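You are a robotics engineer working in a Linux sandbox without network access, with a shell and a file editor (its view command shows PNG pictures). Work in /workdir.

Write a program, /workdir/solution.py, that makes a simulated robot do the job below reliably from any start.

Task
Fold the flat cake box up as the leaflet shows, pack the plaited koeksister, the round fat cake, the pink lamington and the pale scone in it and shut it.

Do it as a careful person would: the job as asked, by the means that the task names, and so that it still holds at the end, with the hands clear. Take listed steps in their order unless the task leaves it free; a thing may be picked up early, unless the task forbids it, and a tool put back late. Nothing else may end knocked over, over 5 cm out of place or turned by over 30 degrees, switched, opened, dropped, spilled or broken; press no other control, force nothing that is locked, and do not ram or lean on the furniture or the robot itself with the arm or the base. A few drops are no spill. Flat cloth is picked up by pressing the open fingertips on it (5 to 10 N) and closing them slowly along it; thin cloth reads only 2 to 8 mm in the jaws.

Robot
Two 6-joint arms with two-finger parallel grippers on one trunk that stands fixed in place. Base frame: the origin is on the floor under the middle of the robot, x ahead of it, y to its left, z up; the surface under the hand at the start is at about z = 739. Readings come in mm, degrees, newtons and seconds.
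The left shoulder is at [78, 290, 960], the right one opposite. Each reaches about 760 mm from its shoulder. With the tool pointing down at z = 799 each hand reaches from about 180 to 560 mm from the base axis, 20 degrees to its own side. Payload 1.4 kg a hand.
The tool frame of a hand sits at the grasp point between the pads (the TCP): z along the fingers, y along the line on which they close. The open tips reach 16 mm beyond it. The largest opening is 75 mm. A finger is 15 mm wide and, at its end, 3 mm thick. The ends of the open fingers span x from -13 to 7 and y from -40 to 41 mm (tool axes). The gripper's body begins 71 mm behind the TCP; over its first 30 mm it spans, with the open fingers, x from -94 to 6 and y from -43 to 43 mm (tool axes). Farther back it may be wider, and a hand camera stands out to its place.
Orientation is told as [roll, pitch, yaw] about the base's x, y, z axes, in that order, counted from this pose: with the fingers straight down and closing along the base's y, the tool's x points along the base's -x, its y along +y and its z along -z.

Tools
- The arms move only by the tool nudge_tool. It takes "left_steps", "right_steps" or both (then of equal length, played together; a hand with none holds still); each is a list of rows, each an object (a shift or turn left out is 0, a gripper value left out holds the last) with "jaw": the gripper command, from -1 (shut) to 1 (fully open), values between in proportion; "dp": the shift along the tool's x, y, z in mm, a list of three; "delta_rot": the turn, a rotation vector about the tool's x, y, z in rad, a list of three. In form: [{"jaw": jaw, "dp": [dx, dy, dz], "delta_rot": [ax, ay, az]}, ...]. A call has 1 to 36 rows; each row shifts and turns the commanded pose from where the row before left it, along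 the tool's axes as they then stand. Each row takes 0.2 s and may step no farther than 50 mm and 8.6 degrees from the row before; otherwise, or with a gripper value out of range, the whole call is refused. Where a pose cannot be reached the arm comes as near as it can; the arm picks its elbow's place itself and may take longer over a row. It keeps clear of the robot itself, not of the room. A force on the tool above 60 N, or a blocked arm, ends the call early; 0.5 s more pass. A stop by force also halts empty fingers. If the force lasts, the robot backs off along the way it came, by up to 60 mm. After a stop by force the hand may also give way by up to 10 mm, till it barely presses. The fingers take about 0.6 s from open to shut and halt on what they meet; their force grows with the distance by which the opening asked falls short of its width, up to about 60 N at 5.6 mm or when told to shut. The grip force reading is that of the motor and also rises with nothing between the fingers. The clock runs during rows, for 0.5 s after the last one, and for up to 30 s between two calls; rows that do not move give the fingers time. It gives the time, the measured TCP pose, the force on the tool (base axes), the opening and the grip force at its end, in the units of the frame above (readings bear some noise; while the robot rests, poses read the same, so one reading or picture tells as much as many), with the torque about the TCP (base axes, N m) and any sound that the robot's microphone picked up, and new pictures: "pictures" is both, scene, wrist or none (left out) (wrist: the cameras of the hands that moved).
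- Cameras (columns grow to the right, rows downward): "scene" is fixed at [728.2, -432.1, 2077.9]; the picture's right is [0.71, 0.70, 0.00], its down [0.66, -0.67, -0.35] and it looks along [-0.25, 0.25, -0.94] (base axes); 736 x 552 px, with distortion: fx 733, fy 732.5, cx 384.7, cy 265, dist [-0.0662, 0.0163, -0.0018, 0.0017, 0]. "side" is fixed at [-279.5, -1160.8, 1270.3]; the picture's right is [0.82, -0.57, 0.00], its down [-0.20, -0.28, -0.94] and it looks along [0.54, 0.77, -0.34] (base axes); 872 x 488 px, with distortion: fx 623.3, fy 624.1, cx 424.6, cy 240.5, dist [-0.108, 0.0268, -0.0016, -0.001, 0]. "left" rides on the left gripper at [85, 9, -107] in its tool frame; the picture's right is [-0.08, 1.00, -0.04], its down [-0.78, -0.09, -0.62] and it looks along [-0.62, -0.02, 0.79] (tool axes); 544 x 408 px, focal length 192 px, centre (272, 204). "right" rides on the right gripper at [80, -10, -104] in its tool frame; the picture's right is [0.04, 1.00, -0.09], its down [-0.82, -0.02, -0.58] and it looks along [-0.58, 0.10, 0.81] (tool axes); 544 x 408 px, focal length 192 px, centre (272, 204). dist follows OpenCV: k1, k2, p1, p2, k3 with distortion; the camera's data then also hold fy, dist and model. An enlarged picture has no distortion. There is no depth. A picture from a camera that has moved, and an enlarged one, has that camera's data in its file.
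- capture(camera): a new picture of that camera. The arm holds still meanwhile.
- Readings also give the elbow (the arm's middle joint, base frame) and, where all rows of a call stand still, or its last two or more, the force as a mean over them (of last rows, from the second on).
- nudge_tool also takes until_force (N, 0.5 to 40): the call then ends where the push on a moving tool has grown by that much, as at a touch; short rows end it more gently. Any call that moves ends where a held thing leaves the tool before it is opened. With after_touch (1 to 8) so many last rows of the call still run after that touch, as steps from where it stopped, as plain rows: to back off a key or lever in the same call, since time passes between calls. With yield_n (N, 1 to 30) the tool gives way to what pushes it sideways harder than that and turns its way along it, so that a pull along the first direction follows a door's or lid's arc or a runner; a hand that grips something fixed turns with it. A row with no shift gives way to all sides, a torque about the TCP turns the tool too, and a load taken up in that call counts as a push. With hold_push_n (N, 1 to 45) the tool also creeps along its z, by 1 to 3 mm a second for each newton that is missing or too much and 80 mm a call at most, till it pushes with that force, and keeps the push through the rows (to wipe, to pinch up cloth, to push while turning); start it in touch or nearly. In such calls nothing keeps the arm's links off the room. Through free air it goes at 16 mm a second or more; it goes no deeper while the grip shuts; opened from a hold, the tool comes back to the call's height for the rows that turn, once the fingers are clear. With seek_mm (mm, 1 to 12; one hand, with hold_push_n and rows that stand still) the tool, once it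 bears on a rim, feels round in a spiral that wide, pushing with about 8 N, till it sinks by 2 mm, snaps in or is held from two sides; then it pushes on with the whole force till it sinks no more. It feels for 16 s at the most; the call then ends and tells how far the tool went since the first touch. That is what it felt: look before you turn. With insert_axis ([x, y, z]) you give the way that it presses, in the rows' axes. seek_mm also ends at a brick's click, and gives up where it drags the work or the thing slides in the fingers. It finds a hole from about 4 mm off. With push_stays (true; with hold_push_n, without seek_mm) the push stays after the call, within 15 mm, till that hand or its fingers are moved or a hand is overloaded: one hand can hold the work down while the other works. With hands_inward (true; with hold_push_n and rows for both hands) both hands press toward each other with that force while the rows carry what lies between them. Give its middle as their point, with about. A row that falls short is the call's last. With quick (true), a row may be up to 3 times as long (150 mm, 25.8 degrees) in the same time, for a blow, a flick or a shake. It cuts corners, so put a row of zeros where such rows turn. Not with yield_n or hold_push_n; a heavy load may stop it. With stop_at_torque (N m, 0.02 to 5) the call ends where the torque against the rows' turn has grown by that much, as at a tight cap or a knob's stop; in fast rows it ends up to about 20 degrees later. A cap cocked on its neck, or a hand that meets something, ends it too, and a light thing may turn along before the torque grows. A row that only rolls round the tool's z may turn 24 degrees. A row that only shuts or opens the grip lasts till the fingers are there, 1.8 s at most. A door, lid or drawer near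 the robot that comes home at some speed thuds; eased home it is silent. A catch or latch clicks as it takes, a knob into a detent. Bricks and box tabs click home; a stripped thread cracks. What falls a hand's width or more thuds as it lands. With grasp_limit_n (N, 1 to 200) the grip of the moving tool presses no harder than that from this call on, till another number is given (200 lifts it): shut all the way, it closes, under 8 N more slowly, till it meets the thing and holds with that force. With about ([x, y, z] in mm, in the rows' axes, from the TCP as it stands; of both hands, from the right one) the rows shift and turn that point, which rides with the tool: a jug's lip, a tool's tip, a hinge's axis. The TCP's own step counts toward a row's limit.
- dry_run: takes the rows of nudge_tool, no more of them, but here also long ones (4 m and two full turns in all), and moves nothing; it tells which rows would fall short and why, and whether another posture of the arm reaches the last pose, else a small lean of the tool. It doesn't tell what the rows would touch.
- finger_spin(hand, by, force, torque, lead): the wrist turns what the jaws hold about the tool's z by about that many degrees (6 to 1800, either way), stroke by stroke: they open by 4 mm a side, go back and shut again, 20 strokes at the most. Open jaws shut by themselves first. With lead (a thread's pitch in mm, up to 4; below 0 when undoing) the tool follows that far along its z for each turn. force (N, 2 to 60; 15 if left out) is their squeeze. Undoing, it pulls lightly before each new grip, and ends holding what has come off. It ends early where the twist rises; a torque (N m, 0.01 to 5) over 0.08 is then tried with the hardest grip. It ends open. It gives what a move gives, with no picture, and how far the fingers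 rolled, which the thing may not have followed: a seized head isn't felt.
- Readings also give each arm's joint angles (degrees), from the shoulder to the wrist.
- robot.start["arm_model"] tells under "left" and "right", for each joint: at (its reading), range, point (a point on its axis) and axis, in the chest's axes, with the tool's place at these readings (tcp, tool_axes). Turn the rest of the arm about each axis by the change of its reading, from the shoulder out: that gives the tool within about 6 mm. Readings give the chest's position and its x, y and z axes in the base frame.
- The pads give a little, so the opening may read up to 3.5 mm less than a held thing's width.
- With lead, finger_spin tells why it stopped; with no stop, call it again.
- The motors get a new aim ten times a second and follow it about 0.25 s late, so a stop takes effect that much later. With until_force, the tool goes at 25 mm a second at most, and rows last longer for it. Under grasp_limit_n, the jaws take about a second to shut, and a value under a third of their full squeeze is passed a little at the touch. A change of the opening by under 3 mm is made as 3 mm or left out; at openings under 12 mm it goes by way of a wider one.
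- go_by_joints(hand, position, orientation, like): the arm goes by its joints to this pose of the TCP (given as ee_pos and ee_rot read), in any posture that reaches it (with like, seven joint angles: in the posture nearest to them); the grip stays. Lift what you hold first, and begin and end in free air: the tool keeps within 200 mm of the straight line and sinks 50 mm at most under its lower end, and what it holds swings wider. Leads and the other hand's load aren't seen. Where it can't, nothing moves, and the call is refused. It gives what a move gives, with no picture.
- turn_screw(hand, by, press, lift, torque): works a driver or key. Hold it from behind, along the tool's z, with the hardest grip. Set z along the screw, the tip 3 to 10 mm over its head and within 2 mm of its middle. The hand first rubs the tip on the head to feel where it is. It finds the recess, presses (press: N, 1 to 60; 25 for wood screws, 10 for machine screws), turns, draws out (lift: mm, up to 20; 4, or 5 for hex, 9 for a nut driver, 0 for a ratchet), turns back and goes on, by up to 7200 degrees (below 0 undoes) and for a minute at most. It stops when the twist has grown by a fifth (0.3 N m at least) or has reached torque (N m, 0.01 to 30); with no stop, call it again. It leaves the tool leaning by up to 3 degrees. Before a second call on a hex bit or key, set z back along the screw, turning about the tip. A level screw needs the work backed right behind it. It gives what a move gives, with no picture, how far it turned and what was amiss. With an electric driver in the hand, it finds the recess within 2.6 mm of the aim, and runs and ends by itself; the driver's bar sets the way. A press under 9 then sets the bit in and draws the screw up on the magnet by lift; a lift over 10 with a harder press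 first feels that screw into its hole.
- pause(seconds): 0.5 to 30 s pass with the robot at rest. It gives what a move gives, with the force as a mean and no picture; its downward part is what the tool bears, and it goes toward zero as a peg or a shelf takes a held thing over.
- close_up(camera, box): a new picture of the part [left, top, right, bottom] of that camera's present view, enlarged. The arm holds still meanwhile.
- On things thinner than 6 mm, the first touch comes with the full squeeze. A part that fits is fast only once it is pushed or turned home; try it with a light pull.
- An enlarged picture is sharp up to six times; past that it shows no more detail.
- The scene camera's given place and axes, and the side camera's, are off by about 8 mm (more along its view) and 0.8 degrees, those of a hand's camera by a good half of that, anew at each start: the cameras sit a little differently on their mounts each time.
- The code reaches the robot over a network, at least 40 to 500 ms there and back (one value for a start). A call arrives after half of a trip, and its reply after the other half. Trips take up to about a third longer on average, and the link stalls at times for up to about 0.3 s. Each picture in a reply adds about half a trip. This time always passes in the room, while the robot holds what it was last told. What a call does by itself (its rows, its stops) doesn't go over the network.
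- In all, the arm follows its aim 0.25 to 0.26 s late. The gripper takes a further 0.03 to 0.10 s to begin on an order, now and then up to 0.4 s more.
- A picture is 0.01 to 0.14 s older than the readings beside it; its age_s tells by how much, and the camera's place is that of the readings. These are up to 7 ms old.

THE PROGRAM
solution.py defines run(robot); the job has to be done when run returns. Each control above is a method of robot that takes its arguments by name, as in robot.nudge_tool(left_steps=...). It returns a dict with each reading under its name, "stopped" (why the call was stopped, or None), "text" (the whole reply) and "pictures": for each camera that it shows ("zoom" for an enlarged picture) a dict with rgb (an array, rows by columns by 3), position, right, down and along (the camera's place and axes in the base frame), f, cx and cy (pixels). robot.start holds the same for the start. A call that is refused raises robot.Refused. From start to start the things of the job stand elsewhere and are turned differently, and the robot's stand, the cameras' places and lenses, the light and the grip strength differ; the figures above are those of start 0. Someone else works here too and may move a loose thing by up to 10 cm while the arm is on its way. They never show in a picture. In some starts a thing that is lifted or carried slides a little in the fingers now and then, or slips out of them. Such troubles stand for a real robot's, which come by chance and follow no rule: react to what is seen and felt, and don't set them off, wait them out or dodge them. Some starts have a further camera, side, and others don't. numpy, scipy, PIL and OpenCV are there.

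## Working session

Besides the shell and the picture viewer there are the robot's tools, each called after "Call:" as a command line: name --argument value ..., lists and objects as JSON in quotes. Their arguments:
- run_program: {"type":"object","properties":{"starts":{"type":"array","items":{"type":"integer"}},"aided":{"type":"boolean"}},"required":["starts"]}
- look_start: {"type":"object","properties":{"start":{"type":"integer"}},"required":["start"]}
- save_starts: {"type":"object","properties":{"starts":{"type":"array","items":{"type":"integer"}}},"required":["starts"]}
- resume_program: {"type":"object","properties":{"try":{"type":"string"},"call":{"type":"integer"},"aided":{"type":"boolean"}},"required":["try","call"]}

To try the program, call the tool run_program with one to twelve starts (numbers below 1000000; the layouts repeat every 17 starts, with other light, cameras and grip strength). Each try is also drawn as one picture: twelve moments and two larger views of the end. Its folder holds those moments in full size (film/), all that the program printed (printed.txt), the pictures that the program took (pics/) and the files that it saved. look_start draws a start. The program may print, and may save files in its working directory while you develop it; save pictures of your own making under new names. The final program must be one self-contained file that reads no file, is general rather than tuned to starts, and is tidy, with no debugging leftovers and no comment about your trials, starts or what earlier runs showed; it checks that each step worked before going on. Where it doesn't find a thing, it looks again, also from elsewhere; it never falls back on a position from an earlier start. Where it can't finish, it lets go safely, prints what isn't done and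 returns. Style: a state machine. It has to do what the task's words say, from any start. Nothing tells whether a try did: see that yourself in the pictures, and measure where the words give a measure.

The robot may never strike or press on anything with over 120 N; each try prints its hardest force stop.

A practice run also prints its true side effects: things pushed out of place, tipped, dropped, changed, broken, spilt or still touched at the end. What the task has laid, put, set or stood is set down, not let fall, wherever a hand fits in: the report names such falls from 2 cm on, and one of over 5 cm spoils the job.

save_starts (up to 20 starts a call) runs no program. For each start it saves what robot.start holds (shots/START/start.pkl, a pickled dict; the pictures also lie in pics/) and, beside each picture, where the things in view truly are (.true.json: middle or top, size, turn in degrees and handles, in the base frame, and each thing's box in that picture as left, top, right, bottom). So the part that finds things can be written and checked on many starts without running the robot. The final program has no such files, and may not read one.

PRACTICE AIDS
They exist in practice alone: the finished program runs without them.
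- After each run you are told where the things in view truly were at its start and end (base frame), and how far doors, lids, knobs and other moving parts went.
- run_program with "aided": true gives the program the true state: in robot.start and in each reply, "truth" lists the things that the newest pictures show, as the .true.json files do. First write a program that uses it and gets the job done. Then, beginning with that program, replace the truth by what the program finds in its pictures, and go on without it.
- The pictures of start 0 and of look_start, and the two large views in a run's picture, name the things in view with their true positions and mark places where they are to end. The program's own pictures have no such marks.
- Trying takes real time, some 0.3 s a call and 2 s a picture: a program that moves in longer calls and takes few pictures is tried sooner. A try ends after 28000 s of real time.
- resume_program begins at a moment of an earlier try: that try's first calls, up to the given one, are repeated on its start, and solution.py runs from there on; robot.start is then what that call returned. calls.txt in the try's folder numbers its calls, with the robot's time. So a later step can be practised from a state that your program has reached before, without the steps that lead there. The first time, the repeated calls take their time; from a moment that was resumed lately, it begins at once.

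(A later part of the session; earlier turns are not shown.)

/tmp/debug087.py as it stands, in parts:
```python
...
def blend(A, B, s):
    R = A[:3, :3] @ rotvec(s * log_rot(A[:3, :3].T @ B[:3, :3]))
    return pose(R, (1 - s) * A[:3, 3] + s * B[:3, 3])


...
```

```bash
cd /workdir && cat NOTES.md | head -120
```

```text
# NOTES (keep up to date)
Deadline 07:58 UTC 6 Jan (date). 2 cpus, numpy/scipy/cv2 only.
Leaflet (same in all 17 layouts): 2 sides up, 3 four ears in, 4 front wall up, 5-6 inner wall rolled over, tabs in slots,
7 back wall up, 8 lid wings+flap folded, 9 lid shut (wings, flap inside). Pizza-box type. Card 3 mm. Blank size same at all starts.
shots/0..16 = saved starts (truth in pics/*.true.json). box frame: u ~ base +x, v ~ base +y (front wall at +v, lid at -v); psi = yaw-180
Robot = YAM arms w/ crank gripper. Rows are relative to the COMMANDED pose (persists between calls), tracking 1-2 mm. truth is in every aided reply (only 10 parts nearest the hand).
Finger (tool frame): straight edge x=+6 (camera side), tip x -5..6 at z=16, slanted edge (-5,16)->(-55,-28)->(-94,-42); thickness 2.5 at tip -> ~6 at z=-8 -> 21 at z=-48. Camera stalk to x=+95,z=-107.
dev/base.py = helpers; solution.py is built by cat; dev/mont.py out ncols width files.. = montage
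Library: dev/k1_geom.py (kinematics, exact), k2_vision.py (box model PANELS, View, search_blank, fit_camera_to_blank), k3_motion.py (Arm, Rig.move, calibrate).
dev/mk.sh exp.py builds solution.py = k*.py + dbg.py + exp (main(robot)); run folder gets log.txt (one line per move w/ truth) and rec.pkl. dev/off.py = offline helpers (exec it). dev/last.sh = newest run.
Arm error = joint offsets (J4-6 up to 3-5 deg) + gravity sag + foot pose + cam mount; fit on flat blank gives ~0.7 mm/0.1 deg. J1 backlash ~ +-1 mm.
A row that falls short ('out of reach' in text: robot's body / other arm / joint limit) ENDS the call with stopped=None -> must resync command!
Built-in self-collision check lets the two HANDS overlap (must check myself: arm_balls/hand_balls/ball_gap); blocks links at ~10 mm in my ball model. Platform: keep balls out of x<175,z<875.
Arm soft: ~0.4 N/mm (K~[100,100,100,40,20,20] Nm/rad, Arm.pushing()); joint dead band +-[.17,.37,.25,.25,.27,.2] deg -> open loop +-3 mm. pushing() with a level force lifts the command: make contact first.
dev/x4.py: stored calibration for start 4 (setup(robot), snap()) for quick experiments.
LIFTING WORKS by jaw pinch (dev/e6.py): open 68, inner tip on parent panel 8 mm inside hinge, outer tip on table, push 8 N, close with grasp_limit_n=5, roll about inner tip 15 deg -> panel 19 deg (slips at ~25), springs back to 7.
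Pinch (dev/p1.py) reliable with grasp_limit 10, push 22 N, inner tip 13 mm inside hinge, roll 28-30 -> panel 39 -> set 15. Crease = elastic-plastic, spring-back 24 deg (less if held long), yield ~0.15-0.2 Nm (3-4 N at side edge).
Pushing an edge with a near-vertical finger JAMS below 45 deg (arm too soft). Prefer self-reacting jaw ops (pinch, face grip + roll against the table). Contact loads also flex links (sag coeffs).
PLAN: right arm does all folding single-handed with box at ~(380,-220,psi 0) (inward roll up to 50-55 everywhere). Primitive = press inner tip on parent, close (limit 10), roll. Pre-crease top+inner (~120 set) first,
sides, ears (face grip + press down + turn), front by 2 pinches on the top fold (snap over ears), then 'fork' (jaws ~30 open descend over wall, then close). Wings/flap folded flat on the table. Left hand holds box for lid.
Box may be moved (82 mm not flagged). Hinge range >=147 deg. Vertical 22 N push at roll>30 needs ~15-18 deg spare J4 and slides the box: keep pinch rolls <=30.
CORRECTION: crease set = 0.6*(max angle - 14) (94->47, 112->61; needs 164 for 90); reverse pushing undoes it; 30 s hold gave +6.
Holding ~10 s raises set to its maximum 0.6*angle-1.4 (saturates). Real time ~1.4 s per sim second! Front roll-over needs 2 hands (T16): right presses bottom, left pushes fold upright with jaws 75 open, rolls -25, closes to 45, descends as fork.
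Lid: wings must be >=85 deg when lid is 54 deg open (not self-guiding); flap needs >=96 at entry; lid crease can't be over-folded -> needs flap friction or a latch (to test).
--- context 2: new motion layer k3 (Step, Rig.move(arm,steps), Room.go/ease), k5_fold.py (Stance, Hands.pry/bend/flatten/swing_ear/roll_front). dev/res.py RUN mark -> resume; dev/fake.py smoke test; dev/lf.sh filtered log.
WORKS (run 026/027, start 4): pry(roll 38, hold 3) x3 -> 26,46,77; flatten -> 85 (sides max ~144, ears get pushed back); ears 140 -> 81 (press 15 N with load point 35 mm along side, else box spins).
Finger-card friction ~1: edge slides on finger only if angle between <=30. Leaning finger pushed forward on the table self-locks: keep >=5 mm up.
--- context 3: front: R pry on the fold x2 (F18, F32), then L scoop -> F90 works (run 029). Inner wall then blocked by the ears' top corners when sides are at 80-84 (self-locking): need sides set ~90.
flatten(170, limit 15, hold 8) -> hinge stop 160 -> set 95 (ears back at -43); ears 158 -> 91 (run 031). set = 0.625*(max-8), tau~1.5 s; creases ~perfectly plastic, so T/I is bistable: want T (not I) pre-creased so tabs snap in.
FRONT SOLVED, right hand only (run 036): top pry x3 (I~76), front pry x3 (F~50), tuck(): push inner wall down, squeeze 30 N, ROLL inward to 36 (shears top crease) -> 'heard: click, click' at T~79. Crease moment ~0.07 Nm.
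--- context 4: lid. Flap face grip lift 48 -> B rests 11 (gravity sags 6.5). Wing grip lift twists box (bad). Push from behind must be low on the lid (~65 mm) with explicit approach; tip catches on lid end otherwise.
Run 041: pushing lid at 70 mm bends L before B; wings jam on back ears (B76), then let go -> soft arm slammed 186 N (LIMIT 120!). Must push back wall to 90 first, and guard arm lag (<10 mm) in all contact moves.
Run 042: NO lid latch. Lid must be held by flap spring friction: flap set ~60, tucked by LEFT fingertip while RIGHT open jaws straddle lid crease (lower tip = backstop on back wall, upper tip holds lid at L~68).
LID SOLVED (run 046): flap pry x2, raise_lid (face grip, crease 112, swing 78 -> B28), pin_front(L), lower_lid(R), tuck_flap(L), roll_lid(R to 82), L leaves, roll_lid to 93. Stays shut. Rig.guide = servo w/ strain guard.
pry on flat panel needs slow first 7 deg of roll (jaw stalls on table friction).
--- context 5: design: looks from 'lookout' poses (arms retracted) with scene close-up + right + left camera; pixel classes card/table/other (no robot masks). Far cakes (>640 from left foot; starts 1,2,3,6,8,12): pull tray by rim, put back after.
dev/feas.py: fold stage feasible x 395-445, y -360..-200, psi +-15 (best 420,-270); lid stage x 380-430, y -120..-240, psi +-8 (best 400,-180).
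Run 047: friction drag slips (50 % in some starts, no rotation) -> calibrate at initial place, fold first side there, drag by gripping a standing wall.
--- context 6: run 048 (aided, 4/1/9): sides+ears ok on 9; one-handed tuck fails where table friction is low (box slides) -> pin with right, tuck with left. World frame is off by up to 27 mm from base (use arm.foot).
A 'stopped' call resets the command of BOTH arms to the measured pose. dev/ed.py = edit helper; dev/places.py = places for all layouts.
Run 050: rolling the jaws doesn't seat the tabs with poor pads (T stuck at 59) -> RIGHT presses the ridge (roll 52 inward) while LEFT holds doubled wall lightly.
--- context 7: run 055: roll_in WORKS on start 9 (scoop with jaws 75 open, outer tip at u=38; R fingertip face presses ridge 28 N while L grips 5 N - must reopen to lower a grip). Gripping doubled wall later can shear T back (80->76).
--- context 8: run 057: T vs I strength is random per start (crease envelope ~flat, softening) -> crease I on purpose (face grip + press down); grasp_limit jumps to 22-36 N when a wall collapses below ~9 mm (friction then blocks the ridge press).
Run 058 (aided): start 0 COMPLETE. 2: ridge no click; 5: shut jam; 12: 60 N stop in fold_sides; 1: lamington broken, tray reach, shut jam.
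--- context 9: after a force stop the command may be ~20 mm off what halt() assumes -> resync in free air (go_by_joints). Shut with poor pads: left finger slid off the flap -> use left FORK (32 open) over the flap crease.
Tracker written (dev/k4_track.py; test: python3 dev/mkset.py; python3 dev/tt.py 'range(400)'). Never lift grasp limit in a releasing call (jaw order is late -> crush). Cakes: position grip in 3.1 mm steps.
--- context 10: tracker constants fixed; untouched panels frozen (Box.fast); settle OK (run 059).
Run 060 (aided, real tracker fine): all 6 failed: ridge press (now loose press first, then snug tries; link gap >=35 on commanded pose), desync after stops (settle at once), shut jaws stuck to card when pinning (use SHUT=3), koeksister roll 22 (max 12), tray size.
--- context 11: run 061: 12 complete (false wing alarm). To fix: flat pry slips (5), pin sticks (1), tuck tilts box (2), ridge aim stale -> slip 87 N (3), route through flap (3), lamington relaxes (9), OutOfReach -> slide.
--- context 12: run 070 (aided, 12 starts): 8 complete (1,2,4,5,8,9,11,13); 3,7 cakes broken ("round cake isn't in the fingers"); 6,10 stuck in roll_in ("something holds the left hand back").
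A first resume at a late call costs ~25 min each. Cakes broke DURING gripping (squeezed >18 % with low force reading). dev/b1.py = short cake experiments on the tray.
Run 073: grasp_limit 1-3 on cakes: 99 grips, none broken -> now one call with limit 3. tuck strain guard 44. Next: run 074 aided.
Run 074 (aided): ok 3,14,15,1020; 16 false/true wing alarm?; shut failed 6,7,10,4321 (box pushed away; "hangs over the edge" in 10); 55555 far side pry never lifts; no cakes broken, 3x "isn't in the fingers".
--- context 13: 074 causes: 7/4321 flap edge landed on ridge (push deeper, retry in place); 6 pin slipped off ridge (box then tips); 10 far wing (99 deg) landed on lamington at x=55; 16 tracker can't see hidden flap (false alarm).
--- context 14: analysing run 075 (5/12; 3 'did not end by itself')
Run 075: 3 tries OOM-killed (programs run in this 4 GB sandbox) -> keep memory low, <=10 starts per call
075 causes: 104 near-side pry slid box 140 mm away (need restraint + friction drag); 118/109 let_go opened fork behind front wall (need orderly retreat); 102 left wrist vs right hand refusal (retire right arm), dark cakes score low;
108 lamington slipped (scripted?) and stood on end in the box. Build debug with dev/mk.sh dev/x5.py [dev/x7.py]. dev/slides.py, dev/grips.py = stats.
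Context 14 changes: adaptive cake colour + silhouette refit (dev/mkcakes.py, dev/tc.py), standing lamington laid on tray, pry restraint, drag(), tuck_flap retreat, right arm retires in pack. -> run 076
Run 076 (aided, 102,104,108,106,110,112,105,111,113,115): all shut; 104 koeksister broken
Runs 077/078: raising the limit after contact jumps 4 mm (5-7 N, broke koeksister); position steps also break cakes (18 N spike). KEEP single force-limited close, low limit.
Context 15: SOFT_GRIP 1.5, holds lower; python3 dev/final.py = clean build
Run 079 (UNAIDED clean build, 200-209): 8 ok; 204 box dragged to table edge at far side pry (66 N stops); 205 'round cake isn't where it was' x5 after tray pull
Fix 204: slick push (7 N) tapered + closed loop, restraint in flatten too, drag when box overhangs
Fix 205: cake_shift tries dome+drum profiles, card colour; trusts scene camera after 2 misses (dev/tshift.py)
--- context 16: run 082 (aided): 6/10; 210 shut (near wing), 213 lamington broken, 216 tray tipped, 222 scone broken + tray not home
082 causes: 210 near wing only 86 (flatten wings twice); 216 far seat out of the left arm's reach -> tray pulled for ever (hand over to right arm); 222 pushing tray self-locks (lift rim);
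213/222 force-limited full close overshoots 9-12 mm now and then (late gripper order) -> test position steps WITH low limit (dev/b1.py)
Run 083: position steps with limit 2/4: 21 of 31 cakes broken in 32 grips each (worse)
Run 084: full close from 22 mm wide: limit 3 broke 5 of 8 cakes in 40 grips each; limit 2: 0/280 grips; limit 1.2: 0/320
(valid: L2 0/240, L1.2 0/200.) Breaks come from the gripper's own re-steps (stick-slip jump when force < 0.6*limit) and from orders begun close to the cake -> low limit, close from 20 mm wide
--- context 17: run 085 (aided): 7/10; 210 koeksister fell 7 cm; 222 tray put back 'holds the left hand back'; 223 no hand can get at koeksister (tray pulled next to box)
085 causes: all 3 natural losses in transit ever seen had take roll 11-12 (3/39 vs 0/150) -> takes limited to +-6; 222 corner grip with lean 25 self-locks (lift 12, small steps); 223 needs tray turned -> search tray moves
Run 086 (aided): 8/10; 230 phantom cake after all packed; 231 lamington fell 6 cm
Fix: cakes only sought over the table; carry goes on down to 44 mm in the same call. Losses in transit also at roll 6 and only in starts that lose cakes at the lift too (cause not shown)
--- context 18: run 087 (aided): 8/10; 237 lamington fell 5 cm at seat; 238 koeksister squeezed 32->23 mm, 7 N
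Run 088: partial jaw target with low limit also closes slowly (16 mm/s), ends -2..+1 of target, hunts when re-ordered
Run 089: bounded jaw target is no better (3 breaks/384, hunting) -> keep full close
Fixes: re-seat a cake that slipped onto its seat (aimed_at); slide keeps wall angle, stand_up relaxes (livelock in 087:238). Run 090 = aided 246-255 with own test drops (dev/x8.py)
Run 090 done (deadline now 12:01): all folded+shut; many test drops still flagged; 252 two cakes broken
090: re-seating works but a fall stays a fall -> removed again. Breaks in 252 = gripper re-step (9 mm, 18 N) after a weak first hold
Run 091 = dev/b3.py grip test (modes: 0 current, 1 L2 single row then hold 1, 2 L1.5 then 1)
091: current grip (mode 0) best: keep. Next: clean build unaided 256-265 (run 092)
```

```bash
cd /workdir && cat dev/mont.py && for s in 256 257 258 259 260 261 262 263 264 265; do ls runs/092_start$s/film | tail -1; ls runs/092_start$s/pics | wc -l; done; ls runs/092_start256/pics | head; ls runs/092_start256/pics | tail; python3 -c "
from PIL import Image
print(Image.open('runs/092_start256/film.png').size, Image.open('runs/092_start256/film/00_0s.png').size)"
```

```text
import sys
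from PIL import Image, ImageDraw
out=sys.argv[1];n=int(sys.argv[2]);w=int(sys.argv[3]);fs=sys.argv[4:]
ims=[Image.open(f).convert('RGB') for f in fs]
h=max(int(w*i.size[1]/i.size[0]) for i in ims)
W=Image.new('RGB',(n*w,h*((len(ims)+n-1)//n)))
for k,(i,f) in enumerate(zip(ims,fs)):
    i=i.resize((w,int(w*i.size[1]/i.size[0])),Image.LANCZOS).point(lambda v:int(255*(v/255)**0.7))
    ImageDraw.Draw(i).text((3,3),f.split('/')[-1],fill=(255,255,0))
    W.paste(i,((k%n)*w,(k//n)*h))
W.save(out)
11_1788s.png
362
11_1685s.png
336
11_1745s.png
344
11_1651s.png
358
11_1639s.png
340
11_1669s.png
354
11_1667s.png
354
11_1785s.png
384
11_1488s.png
320
11_1657s.png
360
000_left.json
000_left.png
000_right.json
000_right.png
000_scene.json
000_scene.png
000_side.json
000_side.png
003_scene.json
003_scene.png
736_zoom.json
736_zoom.png
737_zoom.json
737_zoom.png
763_zoom.json
763_zoom.png
764_zoom.json
764_zoom.png
765_zoom.json
765_zoom.png
(1280, 1000) (640, 400)
```

View /workdir/runs/092_start256/film.png

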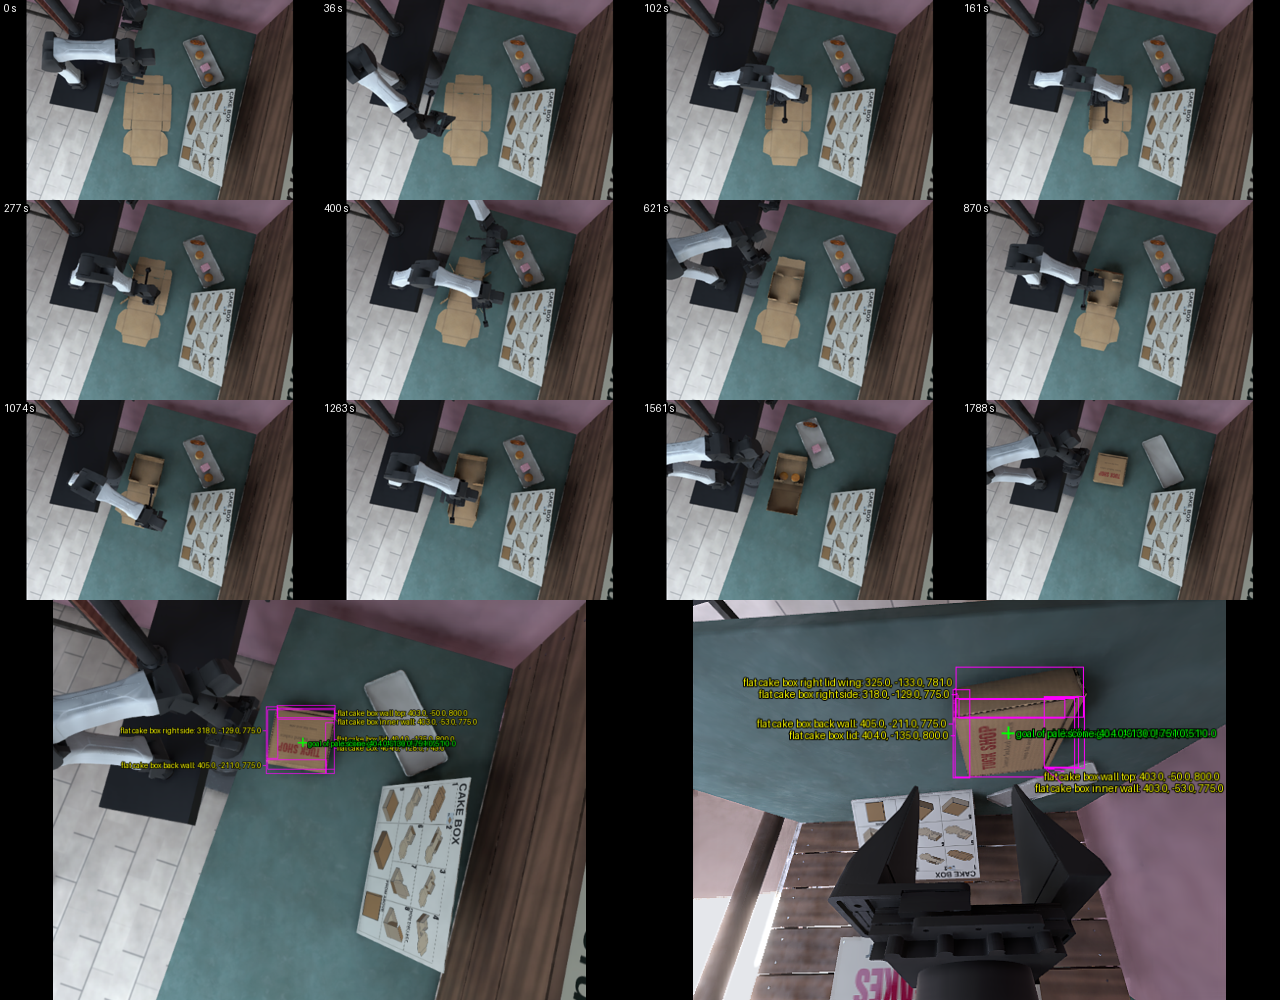

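```bash
cd /workdir && cat > dev/firstlast.py <<'EOF'
import sys, glob
from PIL import Image, ImageDraw
import numpy as np
run=sys.argv[1]
ds=sorted(glob.glob(f'runs/{run}_start*'))
tiles=[]
for d in ds:
    fs=sorted(glob.glob(d+'/film/*.png'))
    a=Image.open(fs[0]).convert('RGB'); b=Image.open(fs[-1]).convert('RGB')
    m=Image.blend(a,b,0.55).point(lambda v:int(255*(v/255)**0.7)).crop((150,0,590,400))
    ImageDraw.Draw(m).text((3,3),d.split('/')[-1],fill=(255,255,0))
    tiles.append(m)
n=4;w,h=tiles[0].size
W=Image.new('RGB',(n*w,h*((len(tiles)+n-1)//n)))
for k,t in enumerate(tiles): W.paste(t,((k%n)*w,(k//n)*h))
W.save(sys.argv[2])
EOF
python3 dev/firstlast.py 092 /tmp/fl092.png
```

```text
(no output)
```

View /tmp/fl092.png

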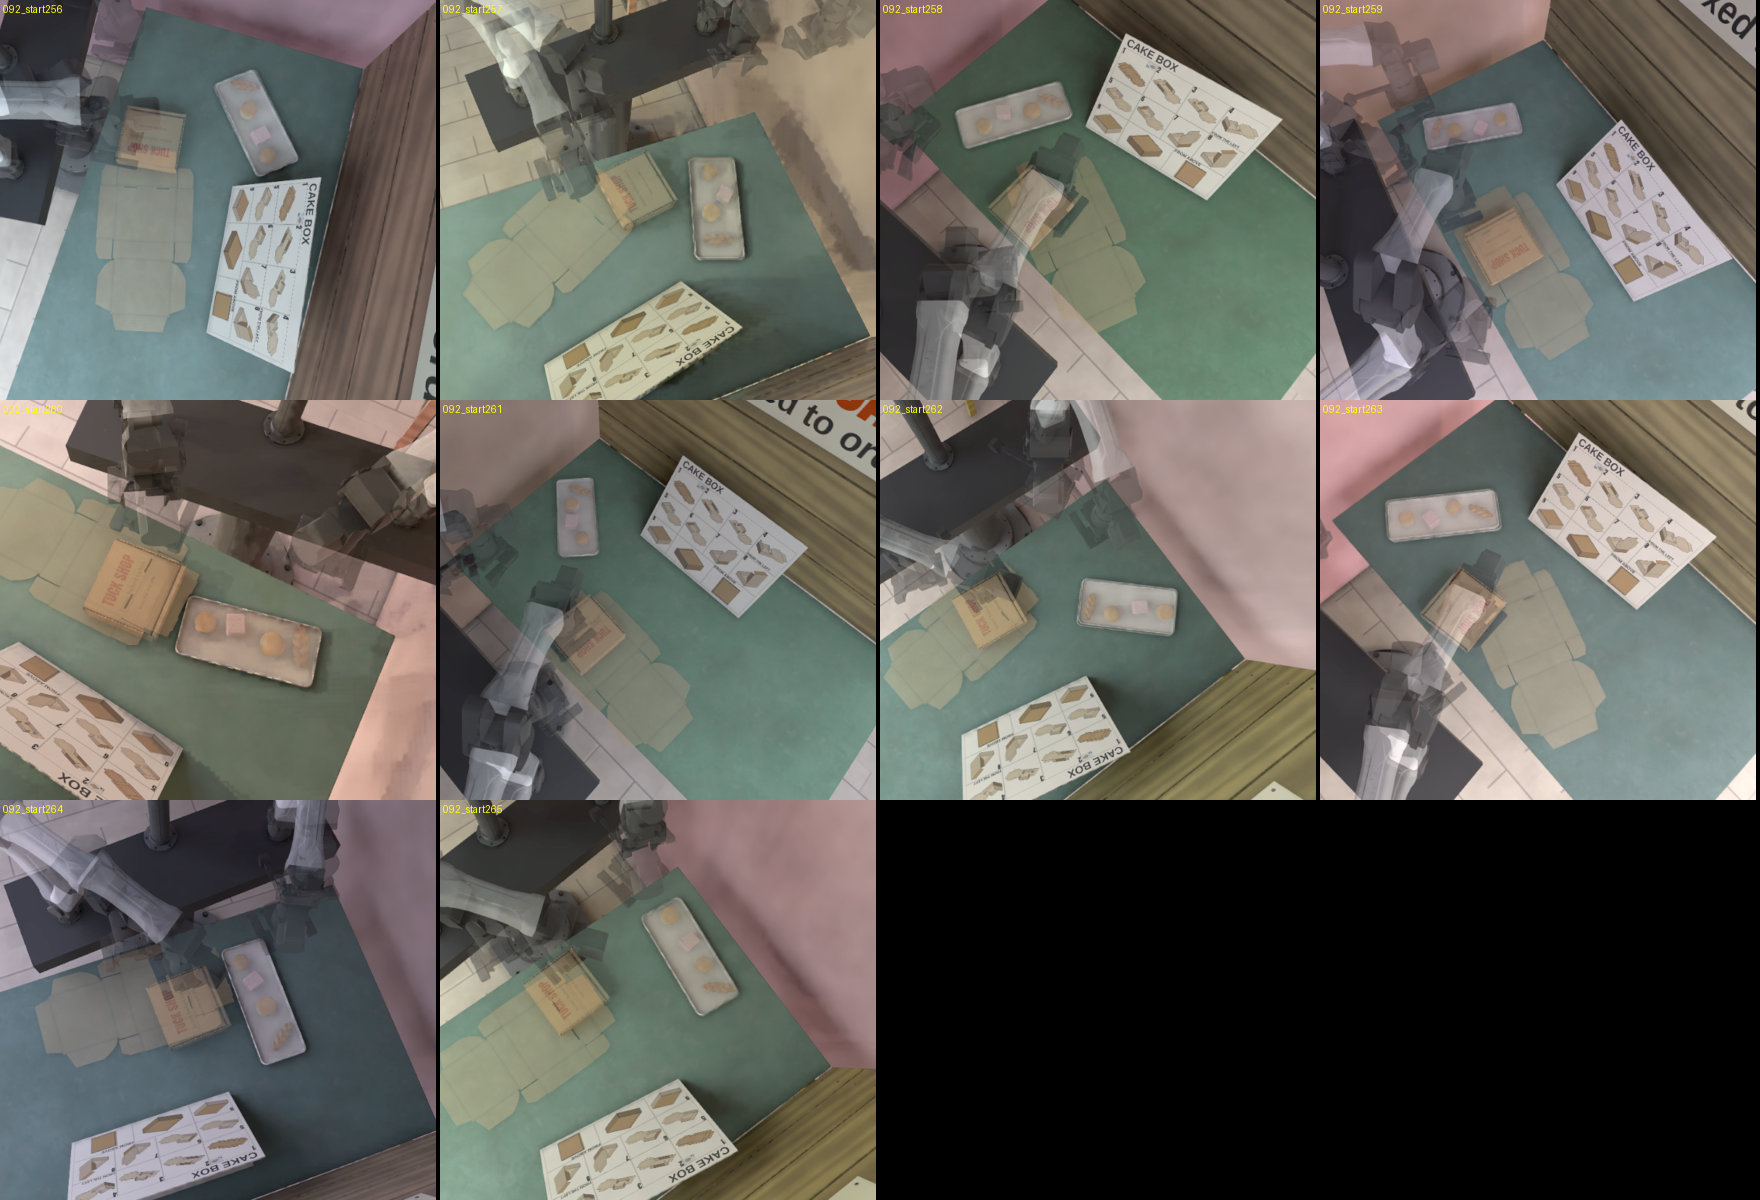

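```bash
cd /workdir && diff solution.py dev/old/sol092.py && echo same && free -m && df -h /workdir | tail -1
```

```text
same
               total        used        free      shared  buff/cache   available
Mem:            3983         345        3674          13         174        3638
Swap:              0           0           0
/dev/vda        252G   12G   70G  15% /
```

Call:
run_program --starts '[266,267,268,269,270,271,272,273,274,275]'

```text
start 266: the program ran to its end; ended at 1586 s after 646 calls; force stops 0; side effects: none; picture: runs/093_start266/film.png
truly, at the start (base frame, mm): flat cake box middle [319.0, -181.0, 744.0], turned 174.0 degrees; plaited koeksister middle [436.0, 146.0, 757.0], turned -55.0 degrees; flat cake box inside top [319.0, -182.0, 745.0], turned 174.0 degrees; round fat cake middle [459.0, 204.0, 760.0], turned 74.0 degrees; pink lamington middle [543.0, 244.0, 759.0], turned -170.0 degrees; pale scone middle [608.0, 321.0, 760.0], turned -160.0 degrees; flat cake box right front ear middle [218.0, -62.0, 744.0], turned to -0.0 degrees (shut 90.0, open 0.0); flat cake box front wall middle [330.0, -74.0, 744.0], turned to -0.0 degrees (shut 90.0, open 0.0); flat cake box wall top middle [333.0, -45.0, 744.0], turned to -0.0 degrees (shut 90.0, open 0.0); flat cake box inner wall middle [336.0, -17.0, 744.0], turned to -0.0 degrees (shut 90.0, open 0.0); flat cake box right side middle [207.0, -169.0, 744.0], turned to -0.0 degrees (shut 90.0, open 0.0); enamel cake tray middle [509.0, 244.0, 748.0], turned -45.0 degrees; flat cake box left front ear middle [441.0, -85.0, 744.0], turned to -0.0 degrees (shut 90.0, open 0.0); flat cake box left side middle [431.0, -192.0, 744.0], turned to -0.0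 degrees (shut 90.0, open 0.0); flat cake box right back ear middle [197.0, -275.0, 744.0], turned to 0.0 degrees (shut 90.0, open 0.0); flat cake box back wall middle [308.0, -287.0, 744.0], turned to -0.0 degrees (shut 90.0, open 0.0)
truly, at the end (base frame, mm): flat cake box middle [432.0, -120.0, 744.0], turned -177.0 degrees; plaited koeksister middle [404.0, -102.0, 756.0], turned -42.0 degrees; flat cake box inside top [432.0, -121.0, 745.0], turned -177.0 degrees; round fat cake middle [399.0, -163.0, 759.0], turned -48.0 degrees; pink lamington middle [467.0, -90.0, 758.0], turned -177.0 degrees; pale scone middle [469.0, -156.0, 759.0], turned 169.0 degrees; flat cake box right back ear middle [379.0, -201.0, 769.0], turned to 89.5 degrees (shut 90.0, open 0.0); flat cake box back wall middle [437.0, -202.0, 769.0], turned to 87.7 degrees (shut 90.0, open 0.0); flat cake box right lid wing middle [353.0, -128.0, 773.0], turned to 97.1 degrees (shut 90.0, open 0.0); flat cake box right side middle [346.0, -124.0, 769.0], turned to 90.6 degrees (shut 90.0, open 0.0); flat cake box lid middle [433.0, -127.0, 792.0], turned to 94.0 degrees (shut 90.0, open 0.0); flat cake box left back ear middle [494.0, -195.0, 769.0], turned to 89.5 degrees (shut 90.0, open 0.0); flat cake box right front ear middle [371.0, -44.0, 769.0], turned to 89.6 degrees (shut 90.0, open 0.0); flat cake box wall top middle [428.0, -41.0, 795.0], turned to 78.8 degrees (shut 90.0, open 0.0); flat cake box front wall middle [428.0, -38.0, 769.0], turned to 89.6 degrees (shut 90.0, open 0.0); flat cake box inner wall middle [428.0, -45.0, 771.0], turned to 100.3 degrees (shut 90.0, open 0.0)
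truly, parts that move: flat cake box right front ear turns from 90 (shut) to 0 (open) degrees: -0 at the start, -77.7 to 157.6 on the way, 89.6 at the end; flat cake box front wall turns from 90 (shut) to 0 (open) degrees: -0 at the start, -1.4 to 90.6 on the way, 89.6 at the end; flat cake box wall top turns from 90 (shut) to 0 (open) degrees: -0 at the start, -0.5 to 80.3 on the way, 78.8 at the end; flat cake box inner wall turns from 90 (shut) to 0 (open) degrees: -0 at the start, -0 to 137 on the way, 100.3 at the end; flat cake box right side turns from 90 (shut) to 0 (open) degrees: -0 at the start, -0 to 160.7 on the way, 90.6 at the end; flat cake box left front ear turns from 90 (shut) to 0 (open) degrees: -0 at the start, -75.9 to 154.6 on the way, 89.6 at the end; flat cake box left side turns from 90 (shut) to 0 (open) degrees: -0 at the start, -0 to 160.2 on the way, 90.5 at the end; flat cake box right back ear turns from 90 (shut) to 0 (open) degrees: 0 at the start, -77.7 to 157.5 on the way, 89.5 at the end
Trouble in folding the lid's wings: the right hand can't get at the near wing
The box is folded, packed and shut.

start 267: the program ran to its end; ended at 1829 s after 764 calls; force stops 0; side effects: none; picture: runs/093_start267/film.png
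truly, at the start (base frame, mm): flat cake box middle [463.0, -175.0, 735.0], turned -163.0 degrees; plaited koeksister middle [635.0, 110.0, 747.0], turned 127.0 degrees; flat cake box inside top [464.0, -177.0, 736.0], turned -163.0 degrees; round fat cake middle [691.0, 167.0, 752.0], turned -79.0 degrees; pink lamington middle [712.0, 267.0, 751.0], turned 123.0 degrees; pale scone middle [787.0, 286.0, 750.0], turned 163.0 degrees; flat cake box right front ear middle [325.0, -104.0, 735.0], turned to -0.0 degrees (shut 90.0, open 0.0); flat cake box right side middle [356.0, -207.0, 735.0], turned to 0.0 degrees (shut 90.0, open 0.0); flat cake box front wall middle [433.0, -72.0, 735.0], turned to -0.0 degrees (shut 90.0, open 0.0); flat cake box wall top middle [425.0, -44.0, 735.0], turned to -0.0 degrees (shut 90.0, open 0.0); flat cake box inner wall middle [416.0, -17.0, 735.0], turned to -0.0 degrees (shut 90.0, open 0.0); flat cake box right back ear middle [386.0, -309.0, 735.0], turned to 0.0 degrees (shut 90.0, open 0.0); flat cake box left front ear middle [540.0, -40.0, 735.0], turned to -0.0 degrees (shut 90.0, open 0.0); flat cake box back wall middle [494.0, -278.0, 735.0], turned to -0.0 degrees (shut 90.0, open 0.0); flat cake box left side middle [571.0, -143.0, 735.0], turned to 0.0 degrees (shut 90.0, open 0.0); enamel cake tray middle [700.0, 215.0, 739.0], turned -39.0 degrees
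truly, at the end (base frame, mm): flat cake box middle [427.0, -127.0, 735.0], turned -179.0 degrees; plaited koeksister middle [399.0, -108.0, 746.0], turned 137.0 degrees; flat cake box inside top [427.0, -129.0, 736.0], turned -179.0 degrees; round fat cake middle [393.0, -166.0, 751.0], turned -139.0 degrees; pink lamington middle [465.0, -104.0, 750.0], turned 179.0 degrees; pale scone middle [462.0, -165.0, 749.0], turned 113.0 degrees; flat cake box right lid wing middle [347.0, -132.0, 763.0], turned to 96.1 degrees (shut 90.0, open 0.0); flat cake box right back ear middle [370.0, -206.0, 760.0], turned to 89.5 degrees (shut 90.0, open 0.0); flat cake box right side middle [341.0, -128.0, 760.0], turned to 91.1 degrees (shut 90.0, open 0.0); flat cake box lid middle [427.0, -134.0, 783.0], turned to 94.4 degrees (shut 90.0, open 0.0); flat cake box back wall middle [428.0, -210.0, 760.0], turned to 87.7 degrees (shut 90.0, open 0.0); flat cake box right front ear middle [369.0, -49.0, 760.0], turned to 89.6 degrees (shut 90.0, open 0.0); flat cake box wall top middle [425.0, -48.0, 786.0], turned to 82.0 degrees (shut 90.0, open 0.0); flat cake box left back ear middle [485.0, -205.0, 760.0], turned to 89.5 degrees (shut 90.0, open 0.0); flat cake box lid flap middle [426.0, -57.0, 759.0], turned to 85.4 degrees (shut 90.0, open 0.0); flat cake box inner wall middle [426.0, -52.0, 762.0], turned to 97.1 degrees (shut 90.0, open 0.0)
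truly, parts that move: flat cake box right front ear turns from 90 (shut) to 0 (open) degrees: -0 at the start, -76.1 to 157.5 on the way, 89.6 at the end; flat cake box right side turns from 90 (shut) to 0 (open) degrees: 0 at the start, 0 to 160.2 on the way, 91.1 at the end; flat cake box front wall turns from 90 (shut) to 0 (open) degrees: -0 at the start, -1.1 to 90.6 on the way, 89.5 at the end; flat cake box wall top turns from 90 (shut) to 0 (open) degrees: -0 at the start, -0.6 to 83.5 on the way, 82 at the end; flat cake box inner wall turns from 90 (shut) to 0 (open) degrees: -0 at the start, -0 to 137.9 on the way, 97.1 at the end; flat cake box right back ear turns from 90 (shut) to 0 (open) degrees: 0 at the start, -76 to 157.7 on the way, 89.5 at the end; flat cake box left front ear turns from 90 (shut) to 0 (open) degrees: -0 at the start, -73.3 to 154.7 on the way, 89.6 at the end; flat cake box back wall turns from 90 (shut) to 0 (open) degrees: -0 at the start, -0.7 to 90.5 on the way, 87.7 at the end
Trouble in packing the cakes: the round cake isn't in the fingers
Trouble in packing the cakes: the lamington isn't in the fingers
Trouble in packing the cakes: the lamington isn't in the fingers
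Trouble in packing the cakes: the lamington isn't in the fingers
Trouble in packing the cakes: the lamington isn't in the fingers
The box is folded, packed and shut.

start 268: the program ran to its end; ended at 1708 s after 686 calls; force stops 0; side effects: none; picture: runs/093_start268/film.png
truly, at the start (base frame, mm): flat cake box middle [406.0, -145.0, 741.0], turned -158.0 degrees; plaited koeksister middle [541.0, 172.0, 754.0], turned -100.0 degrees; flat cake box inside top [407.0, -147.0, 742.0], turned -158.0 degrees; round fat cake middle [458.0, 209.0, 756.0], turned -178.0 degrees; pink lamington middle [349.0, 282.0, 756.0], turned -51.0 degrees; pale scone middle [408.0, 250.0, 758.0], turned 60.0 degrees; flat cake box right front ear middle [262.0, -88.0, 741.0], turned to -0.0 degrees (shut 90.0, open 0.0); flat cake box wall top middle [355.0, -19.0, 741.0], turned to -0.0 degrees (shut 90.0, open 0.0); flat cake box inner wall middle [344.0, 7.0, 741.0], turned to -0.0 degrees (shut 90.0, open 0.0); flat cake box front wall middle [366.0, -46.0, 741.0], turned to -0.0 degrees (shut 90.0, open 0.0); flat cake box right side middle [302.0, -187.0, 741.0], turned to 0.0 degrees (shut 90.0, open 0.0); flat cake box left front ear middle [469.0, -3.0, 741.0], turned to -0.0 degrees (shut 90.0, open 0.0); enamel cake tray middle [439.0, 240.0, 745.0], turned 60.0 degrees; flat cake box right back ear middle [342.0, -286.0, 741.0], turned to 0.0 degrees (shut 90.0, open 0.0); flat cake box left side middle [510.0, -103.0, 741.0], turned to 0.0 degrees (shut 90.0, open 0.0); flat cake box back wall middle [446.0, -245.0, 741.0], turned to -0.0 degrees (shut 90.0, open 0.0)
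truly, at the end (base frame, mm): flat cake box middle [400.0, -129.0, 741.0], turned 175.0 degrees; plaited koeksister middle [369.0, -102.0, 753.0], turned -50.0 degrees; flat cake box inside top [400.0, -131.0, 742.0], turned 175.0 degrees; round fat cake middle [433.0, -170.0, 756.0], turned -176.0 degrees; pink lamington middle [439.0, -111.0, 755.0], turned 175.0 degrees; pale scone middle [363.0, -167.0, 757.0], turned 12.0 degrees; flat cake box right back ear middle [336.0, -201.0, 767.0], turned to 90.9 degrees (shut 90.0, open 0.0); flat cake box right lid wing middle [321.0, -126.0, 771.0], turned to 98.7 degrees (shut 90.0, open 0.0); flat cake box right side middle [314.0, -122.0, 767.0], turned to 89.4 degrees (shut 90.0, open 0.0); flat cake box lid middle [400.0, -136.0, 791.0], turned to 93.1 degrees (shut 90.0, open 0.0); flat cake box back wall middle [393.0, -211.0, 767.0], turned to 87.7 degrees (shut 90.0, open 0.0); flat cake box right front ear middle [349.0, -46.0, 767.0], turned to 89.6 degrees (shut 90.0, open 0.0); flat cake box wall top middle [407.0, -51.0, 792.0], turned to 83.7 degrees (shut 90.0, open 0.0); flat cake box left back ear middle [452.0, -211.0, 767.0], turned to 90.9 degrees (shut 90.0, open 0.0); flat cake box lid flap middle [406.0, -59.0, 769.0], turned to 86.7 degrees (shut 90.0, open 0.0); flat cake box inner wall middle [406.0, -54.0, 768.0], turned to 95.4 degrees (shut 90.0, open 0.0)
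truly, parts that move: flat cake box right front ear turns from 90 (shut) to 0 (open) degrees: -0 at the start, -78.2 to 157.7 on the way, 89.6 at the end; flat cake box wall top turns from 90 (shut) to 0 (open) degrees: -0 at the start, -0.1 to 104 on the way, 83.7 at the end; flat cake box inner wall turns from 90 (shut) to 0 (open) degrees: -0 at the start, -0 to 120.6 on the way, 95.4 at the end; flat cake box front wall turns from 90 (shut) to 0 (open) degrees: -0 at the start, -3.5 to 91.3 on the way, 89.5 at the end; flat cake box right side turns from 90 (shut) to 0 (open) degrees: 0 at the start, 0 to 160.9 on the way, 89.4 at the end; flat cake box left front ear turns from 90 (shut) to 0 (open) degrees: -0 at the start, -75.4 to 152.5 on the way, 89.6 at the end; flat cake box right back ear turns from 90 (shut) to 0 (open) degrees: 0 at the start, -78.2 to 158 on the way, 90.9 at the end; flat cake box left side turns from 90 (shut) to 0 (open) degrees: 0 at the start, 0 to 160.1 on the way, 89.4 at the end
The box is folded, packed and shut.

start 269: the program ran to its end; ended at 1585 s after 688 calls; force stops 0; side effects: none; picture: runs/093_start269/film.png
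truly, at the start (base frame, mm): flat cake box middle [435.0, -64.0, 751.0], turned -167.0 degrees; plaited koeksister middle [632.0, 373.0, 763.0], turned -33.0 degrees; flat cake box inside top [435.0, -66.0, 752.0], turned -167.0 degrees; round fat cake middle [468.0, 205.0, 767.0], turned 146.0 degrees; pink lamington middle [521.0, 248.0, 767.0], turned 125.0 degrees; pale scone middle [574.0, 319.0, 766.0], turned -100.0 degrees; flat cake box right front ear middle [302.0, 16.0, 751.0], turned to -0.0 degrees (shut 90.0, open 0.0); flat cake box right side middle [326.0, -89.0, 751.0], turned to 0.0 degrees (shut 90.0, open 0.0); flat cake box front wall middle [412.0, 40.0, 751.0], turned to -0.0 degrees (shut 90.0, open 0.0); flat cake box right back ear middle [349.0, -193.0, 751.0], turned to 0.0 degrees (shut 90.0, open 0.0); flat cake box wall top middle [405.0, 69.0, 751.0], turned to -0.0 degrees (shut 90.0, open 0.0); flat cake box inner wall middle [399.0, 96.0, 751.0], turned to -0.0 degrees (shut 90.0, open 0.0); enamel cake tray middle [552.0, 284.0, 755.0], turned 134.0 degrees; flat cake box back wall middle [458.0, -169.0, 751.0], turned to -0.0 degrees (shut 90.0, open 0.0); flat cake box left front ear middle [521.0, 65.0, 751.0], turned to -0.0 degrees (shut 90.0, open 0.0); flat cake box left side middle [544.0, -40.0, 751.0], turned to 0.0 degrees (shut 90.0, open 0.0)
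truly, at the end (base frame, mm): flat cake box middle [401.0, -126.0, 751.0], turned 177.0 degrees; plaited koeksister middle [375.0, -104.0, 762.0], turned -46.0 degrees; flat cake box inside top [401.0, -127.0, 752.0], turned 177.0 degrees; round fat cake middle [365.0, -162.0, 766.0], turned 129.0 degrees; pink lamington middle [440.0, -100.0, 766.0], turned 87.0 degrees; pale scone middle [435.0, -166.0, 765.0], turned -132.0 degrees; flat cake box right back ear middle [340.0, -201.0, 776.0], turned to 90.5 degrees (shut 90.0, open 0.0); flat cake box right lid wing middle [322.0, -126.0, 781.0], turned to 98.3 degrees (shut 90.0, open 0.0); flat cake box right side middle [315.0, -122.0, 776.0], turned to 91.2 degrees (shut 90.0, open 0.0); flat cake box lid middle [401.0, -133.0, 800.0], turned to 93.4 degrees (shut 90.0, open 0.0); flat cake box back wall middle [397.0, -208.0, 776.0], turned to 87.7 degrees (shut 90.0, open 0.0); flat cake box right front ear middle [348.0, -45.0, 776.0], turned to 89.6 degrees (shut 90.0, open 0.0); flat cake box wall top middle [404.0, -47.0, 802.0], turned to 92.2 degrees (shut 90.0, open 0.0); flat cake box left back ear middle [455.0, -207.0, 776.0], turned to 89.5 degrees (shut 90.0, open 0.0); flat cake box lid flap middle [404.0, -56.0, 778.0], turned to 86.3 degrees (shut 90.0, open 0.0); flat cake box inner wall middle [404.0, -51.0, 776.0], turned to 87.0 degrees (shut 90.0, open 0.0)
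truly, parts that move: flat cake box right front ear turns from 90 (shut) to 0 (open) degrees: -0 at the start, -76.4 to 157.8 on the way, 89.6 at the end; flat cake box right side turns from 90 (shut) to 0 (open) degrees: 0 at the start, 0 to 160.2 on the way, 91.2 at the end; flat cake box front wall turns from 90 (shut) to 0 (open) degrees: -0 at the start, -0.4 to 91.1 on the way, 89.5 at the end; flat cake box right back ear turns from 90 (shut) to 0 (open) degrees: 0 at the start, -76.4 to 157.3 on the way, 90.5 at the end; flat cake box wall top turns from 90 (shut) to 0 (open) degrees: -0 at the start, -0.4 to 94 on the way, 92.2 at the end; flat cake box inner wall turns from 90 (shut) to 0 (open) degrees: -0 at the start, -0 to 141.2 on the way, 87 at the end; flat cake box back wall turns from 90 (shut) to 0 (open) degrees: -0 at the start, -1.4 to 90.5 on the way, 87.7 at the end; flat cake box left front ear turns from 90 (shut) to 0 (open) degrees: -0 at the start, -73.4 to 155.4 on the way, 89.6 at the end
Trouble in packing the cakes: the round cake isn't in the fingers
The box is folded, packed and shut.

start 270: the program ran to its end; ended at 1735 s after 654 calls; force stops 1, the hardest at 60 N; side effects: none; picture: runs/093_start270/film.png
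truly, at the start (base frame, mm): flat cake box middle [467.0, -192.0, 750.0], turned 144.0 degrees; plaited koeksister middle [426.0, 120.0, 762.0], turned -31.0 degrees; flat cake box inside top [466.0, -194.0, 751.0], turned 144.0 degrees; round fat cake middle [422.0, 192.0, 766.0], turned 60.0 degrees; pink lamington middle [424.0, 260.0, 766.0], turned 8.0 degrees; pale scone middle [386.0, 328.0, 765.0], turned -100.0 degrees; flat cake box right side middle [376.0, -126.0, 750.0], turned to 0.0 degrees (shut 90.0, open 0.0); flat cake box right back ear middle [313.0, -212.0, 750.0], turned to 0.0 degrees (shut 90.0, open 0.0); flat cake box right front ear middle [440.0, -39.0, 750.0], turned to -0.0 degrees (shut 90.0, open 0.0); flat cake box right lid wing middle [259.0, -304.0, 750.0], turned to 0.0 degrees (shut 90.0, open 0.0); flat cake box back wall middle [403.0, -279.0, 750.0], turned to -0.0 degrees (shut 90.0, open 0.0); enamel cake tray middle [409.0, 232.0, 754.0], turned 3.0 degrees; flat cake box front wall middle [530.0, -106.0, 750.0], turned to -0.0 degrees (shut 90.0, open 0.0); flat cake box wall top middle [547.0, -82.0, 750.0], turned to -0.0 degrees (shut 90.0, open 0.0); flat cake box lid middle [343.0, -361.0, 750.0], turned to 0.0 degrees (shut 90.0, open 0.0); flat cake box inner wall middle [564.0, -59.0, 750.0], turned to -0.0 degrees (shut 90.0, open 0.0)
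truly, at the end (base frame, mm): flat cake box middle [414.0, -119.0, 750.0], turned -178.0 degrees; plaited koeksister middle [387.0, -101.0, 761.0], turned -42.0 degrees; flat cake box inside top [414.0, -121.0, 751.0], turned -178.0 degrees; round fat cake middle [452.0, -157.0, 765.0], turned 47.0 degrees; pink lamington middle [450.0, -95.0, 765.0], turned 3.0 degrees; pale scone middle [378.0, -162.0, 764.0], turned 178.0 degrees; flat cake box right back ear middle [358.0, -199.0, 775.0], turned to 89.5 degrees (shut 90.0, open 0.0); flat cake box back wall middle [416.0, -202.0, 775.0], turned to 87.7 degrees (shut 90.0, open 0.0); flat cake box right lid wing middle [335.0, -126.0, 779.0], turned to 98.8 degrees (shut 90.0, open 0.0); flat cake box right side middle [328.0, -122.0, 775.0], turned to 90.6 degrees (shut 90.0, open 0.0); flat cake box lid middle [414.0, -126.0, 798.0], turned to 94.1 degrees (shut 90.0, open 0.0); enamel cake tray middle [409.0, 232.0, 754.0], turned 3.0 degrees; flat cake box left back ear middle [474.0, -196.0, 775.0], turned to 89.5 degrees (shut 90.0, open 0.0); flat cake box right front ear middle [354.0, -42.0, 775.0], turned to 89.6 degrees (shut 90.0, open 0.0); flat cake box wall top middle [411.0, -41.0, 801.0], turned to 79.0 degrees (shut 90.0, open 0.0); flat cake box front wall middle [411.0, -37.0, 775.0], turned to 89.6 degrees (shut 90.0, open 0.0)
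truly, parts that move: flat cake box right side turns from 90 (shut) to 0 (open) degrees: 0 at the start, 0 to 162.2 on the way, 90.6 at the end; flat cake box right back ear turns from 90 (shut) to 0 (open) degrees: 0 at the start, -78.8 to 158 on the way, 89.5 at the end; flat cake box right front ear turns from 90 (shut) to 0 (open) degrees: -0 at the start, -78.8 to 157.8 on the way, 89.6 at the end; flat cake box right lid wing turns from 90 (shut) to 0 (open) degrees: 0 at the start, 0 to 166.8 on the way, 98.8 at the end; flat cake box back wall turns from 90 (shut) to 0 (open) degrees: -0 at the start, -0.9 to 90.5 on the way, 87.7 at the end; flat cake box front wall turns from 90 (shut) to 0 (open) degrees: -0 at the start, -3.5 to 90.6 on the way, 89.6 at the end; flat cake box wall top turns from 90 (shut) to 0 (open) degrees: -0 at the start, -1.2 to 81.6 on the way, 79 at the end; flat cake box lid turns from 90 (shut) to 0 (open) degrees: 0 at the start, -0.3 to 94.1 on the way, 94.1 at the end
Trouble in locking the front wall: stopped in row 12 (right hand): the force on the tool passed its limit at 60 N (the readings are from after the stop); the commanded pose is now the measured one
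Trouble in folding the lid's wings: the right hand can't get at the near wing
The box is folded, packed and shut.

start 271: the program ran to its end; ended at 1657 s after 658 calls; force stops 0; side effects: none; picture: runs/093_start271/film.png
truly, at the start (base frame, mm): flat cake box middle [425.0, -161.0, 744.0], turned 170.0 degrees; plaited koeksister middle [507.0, 145.0, 756.0], turned 33.0 degrees; flat cake box inside top [425.0, -163.0, 745.0], turned 170.0 degrees; round fat cake middle [321.0, 291.0, 761.0], turned -87.0 degrees; pink lamington middle [374.0, 252.0, 759.0], turned -103.0 degrees; pale scone middle [431.0, 198.0, 760.0], turned -85.0 degrees; flat cake box right front ear middle [333.0, -36.0, 744.0], turned to -0.0 degrees (shut 90.0, open 0.0); flat cake box right side middle [315.0, -142.0, 744.0], turned to 0.0 degrees (shut 90.0, open 0.0); flat cake box front wall middle [444.0, -56.0, 744.0], turned to -0.0 degrees (shut 90.0, open 0.0); flat cake box wall top middle [449.0, -27.0, 744.0], turned to -0.0 degrees (shut 90.0, open 0.0); flat cake box right back ear middle [296.0, -247.0, 744.0], turned to 0.0 degrees (shut 90.0, open 0.0); flat cake box inner wall middle [453.0, 1.0, 744.0], turned to -0.0 degrees (shut 90.0, open 0.0); enamel cake tray middle [412.0, 222.0, 748.0], turned 43.0 degrees; flat cake box back wall middle [407.0, -267.0, 744.0], turned to -0.0 degrees (shut 90.0, open 0.0); flat cake box left front ear middle [554.0, -75.0, 744.0], turned to -0.0 degrees (shut 90.0, open 0.0); flat cake box right lid wing middle [288.0, -353.0, 744.0], turned to 0.0 degrees (shut 90.0, open 0.0)
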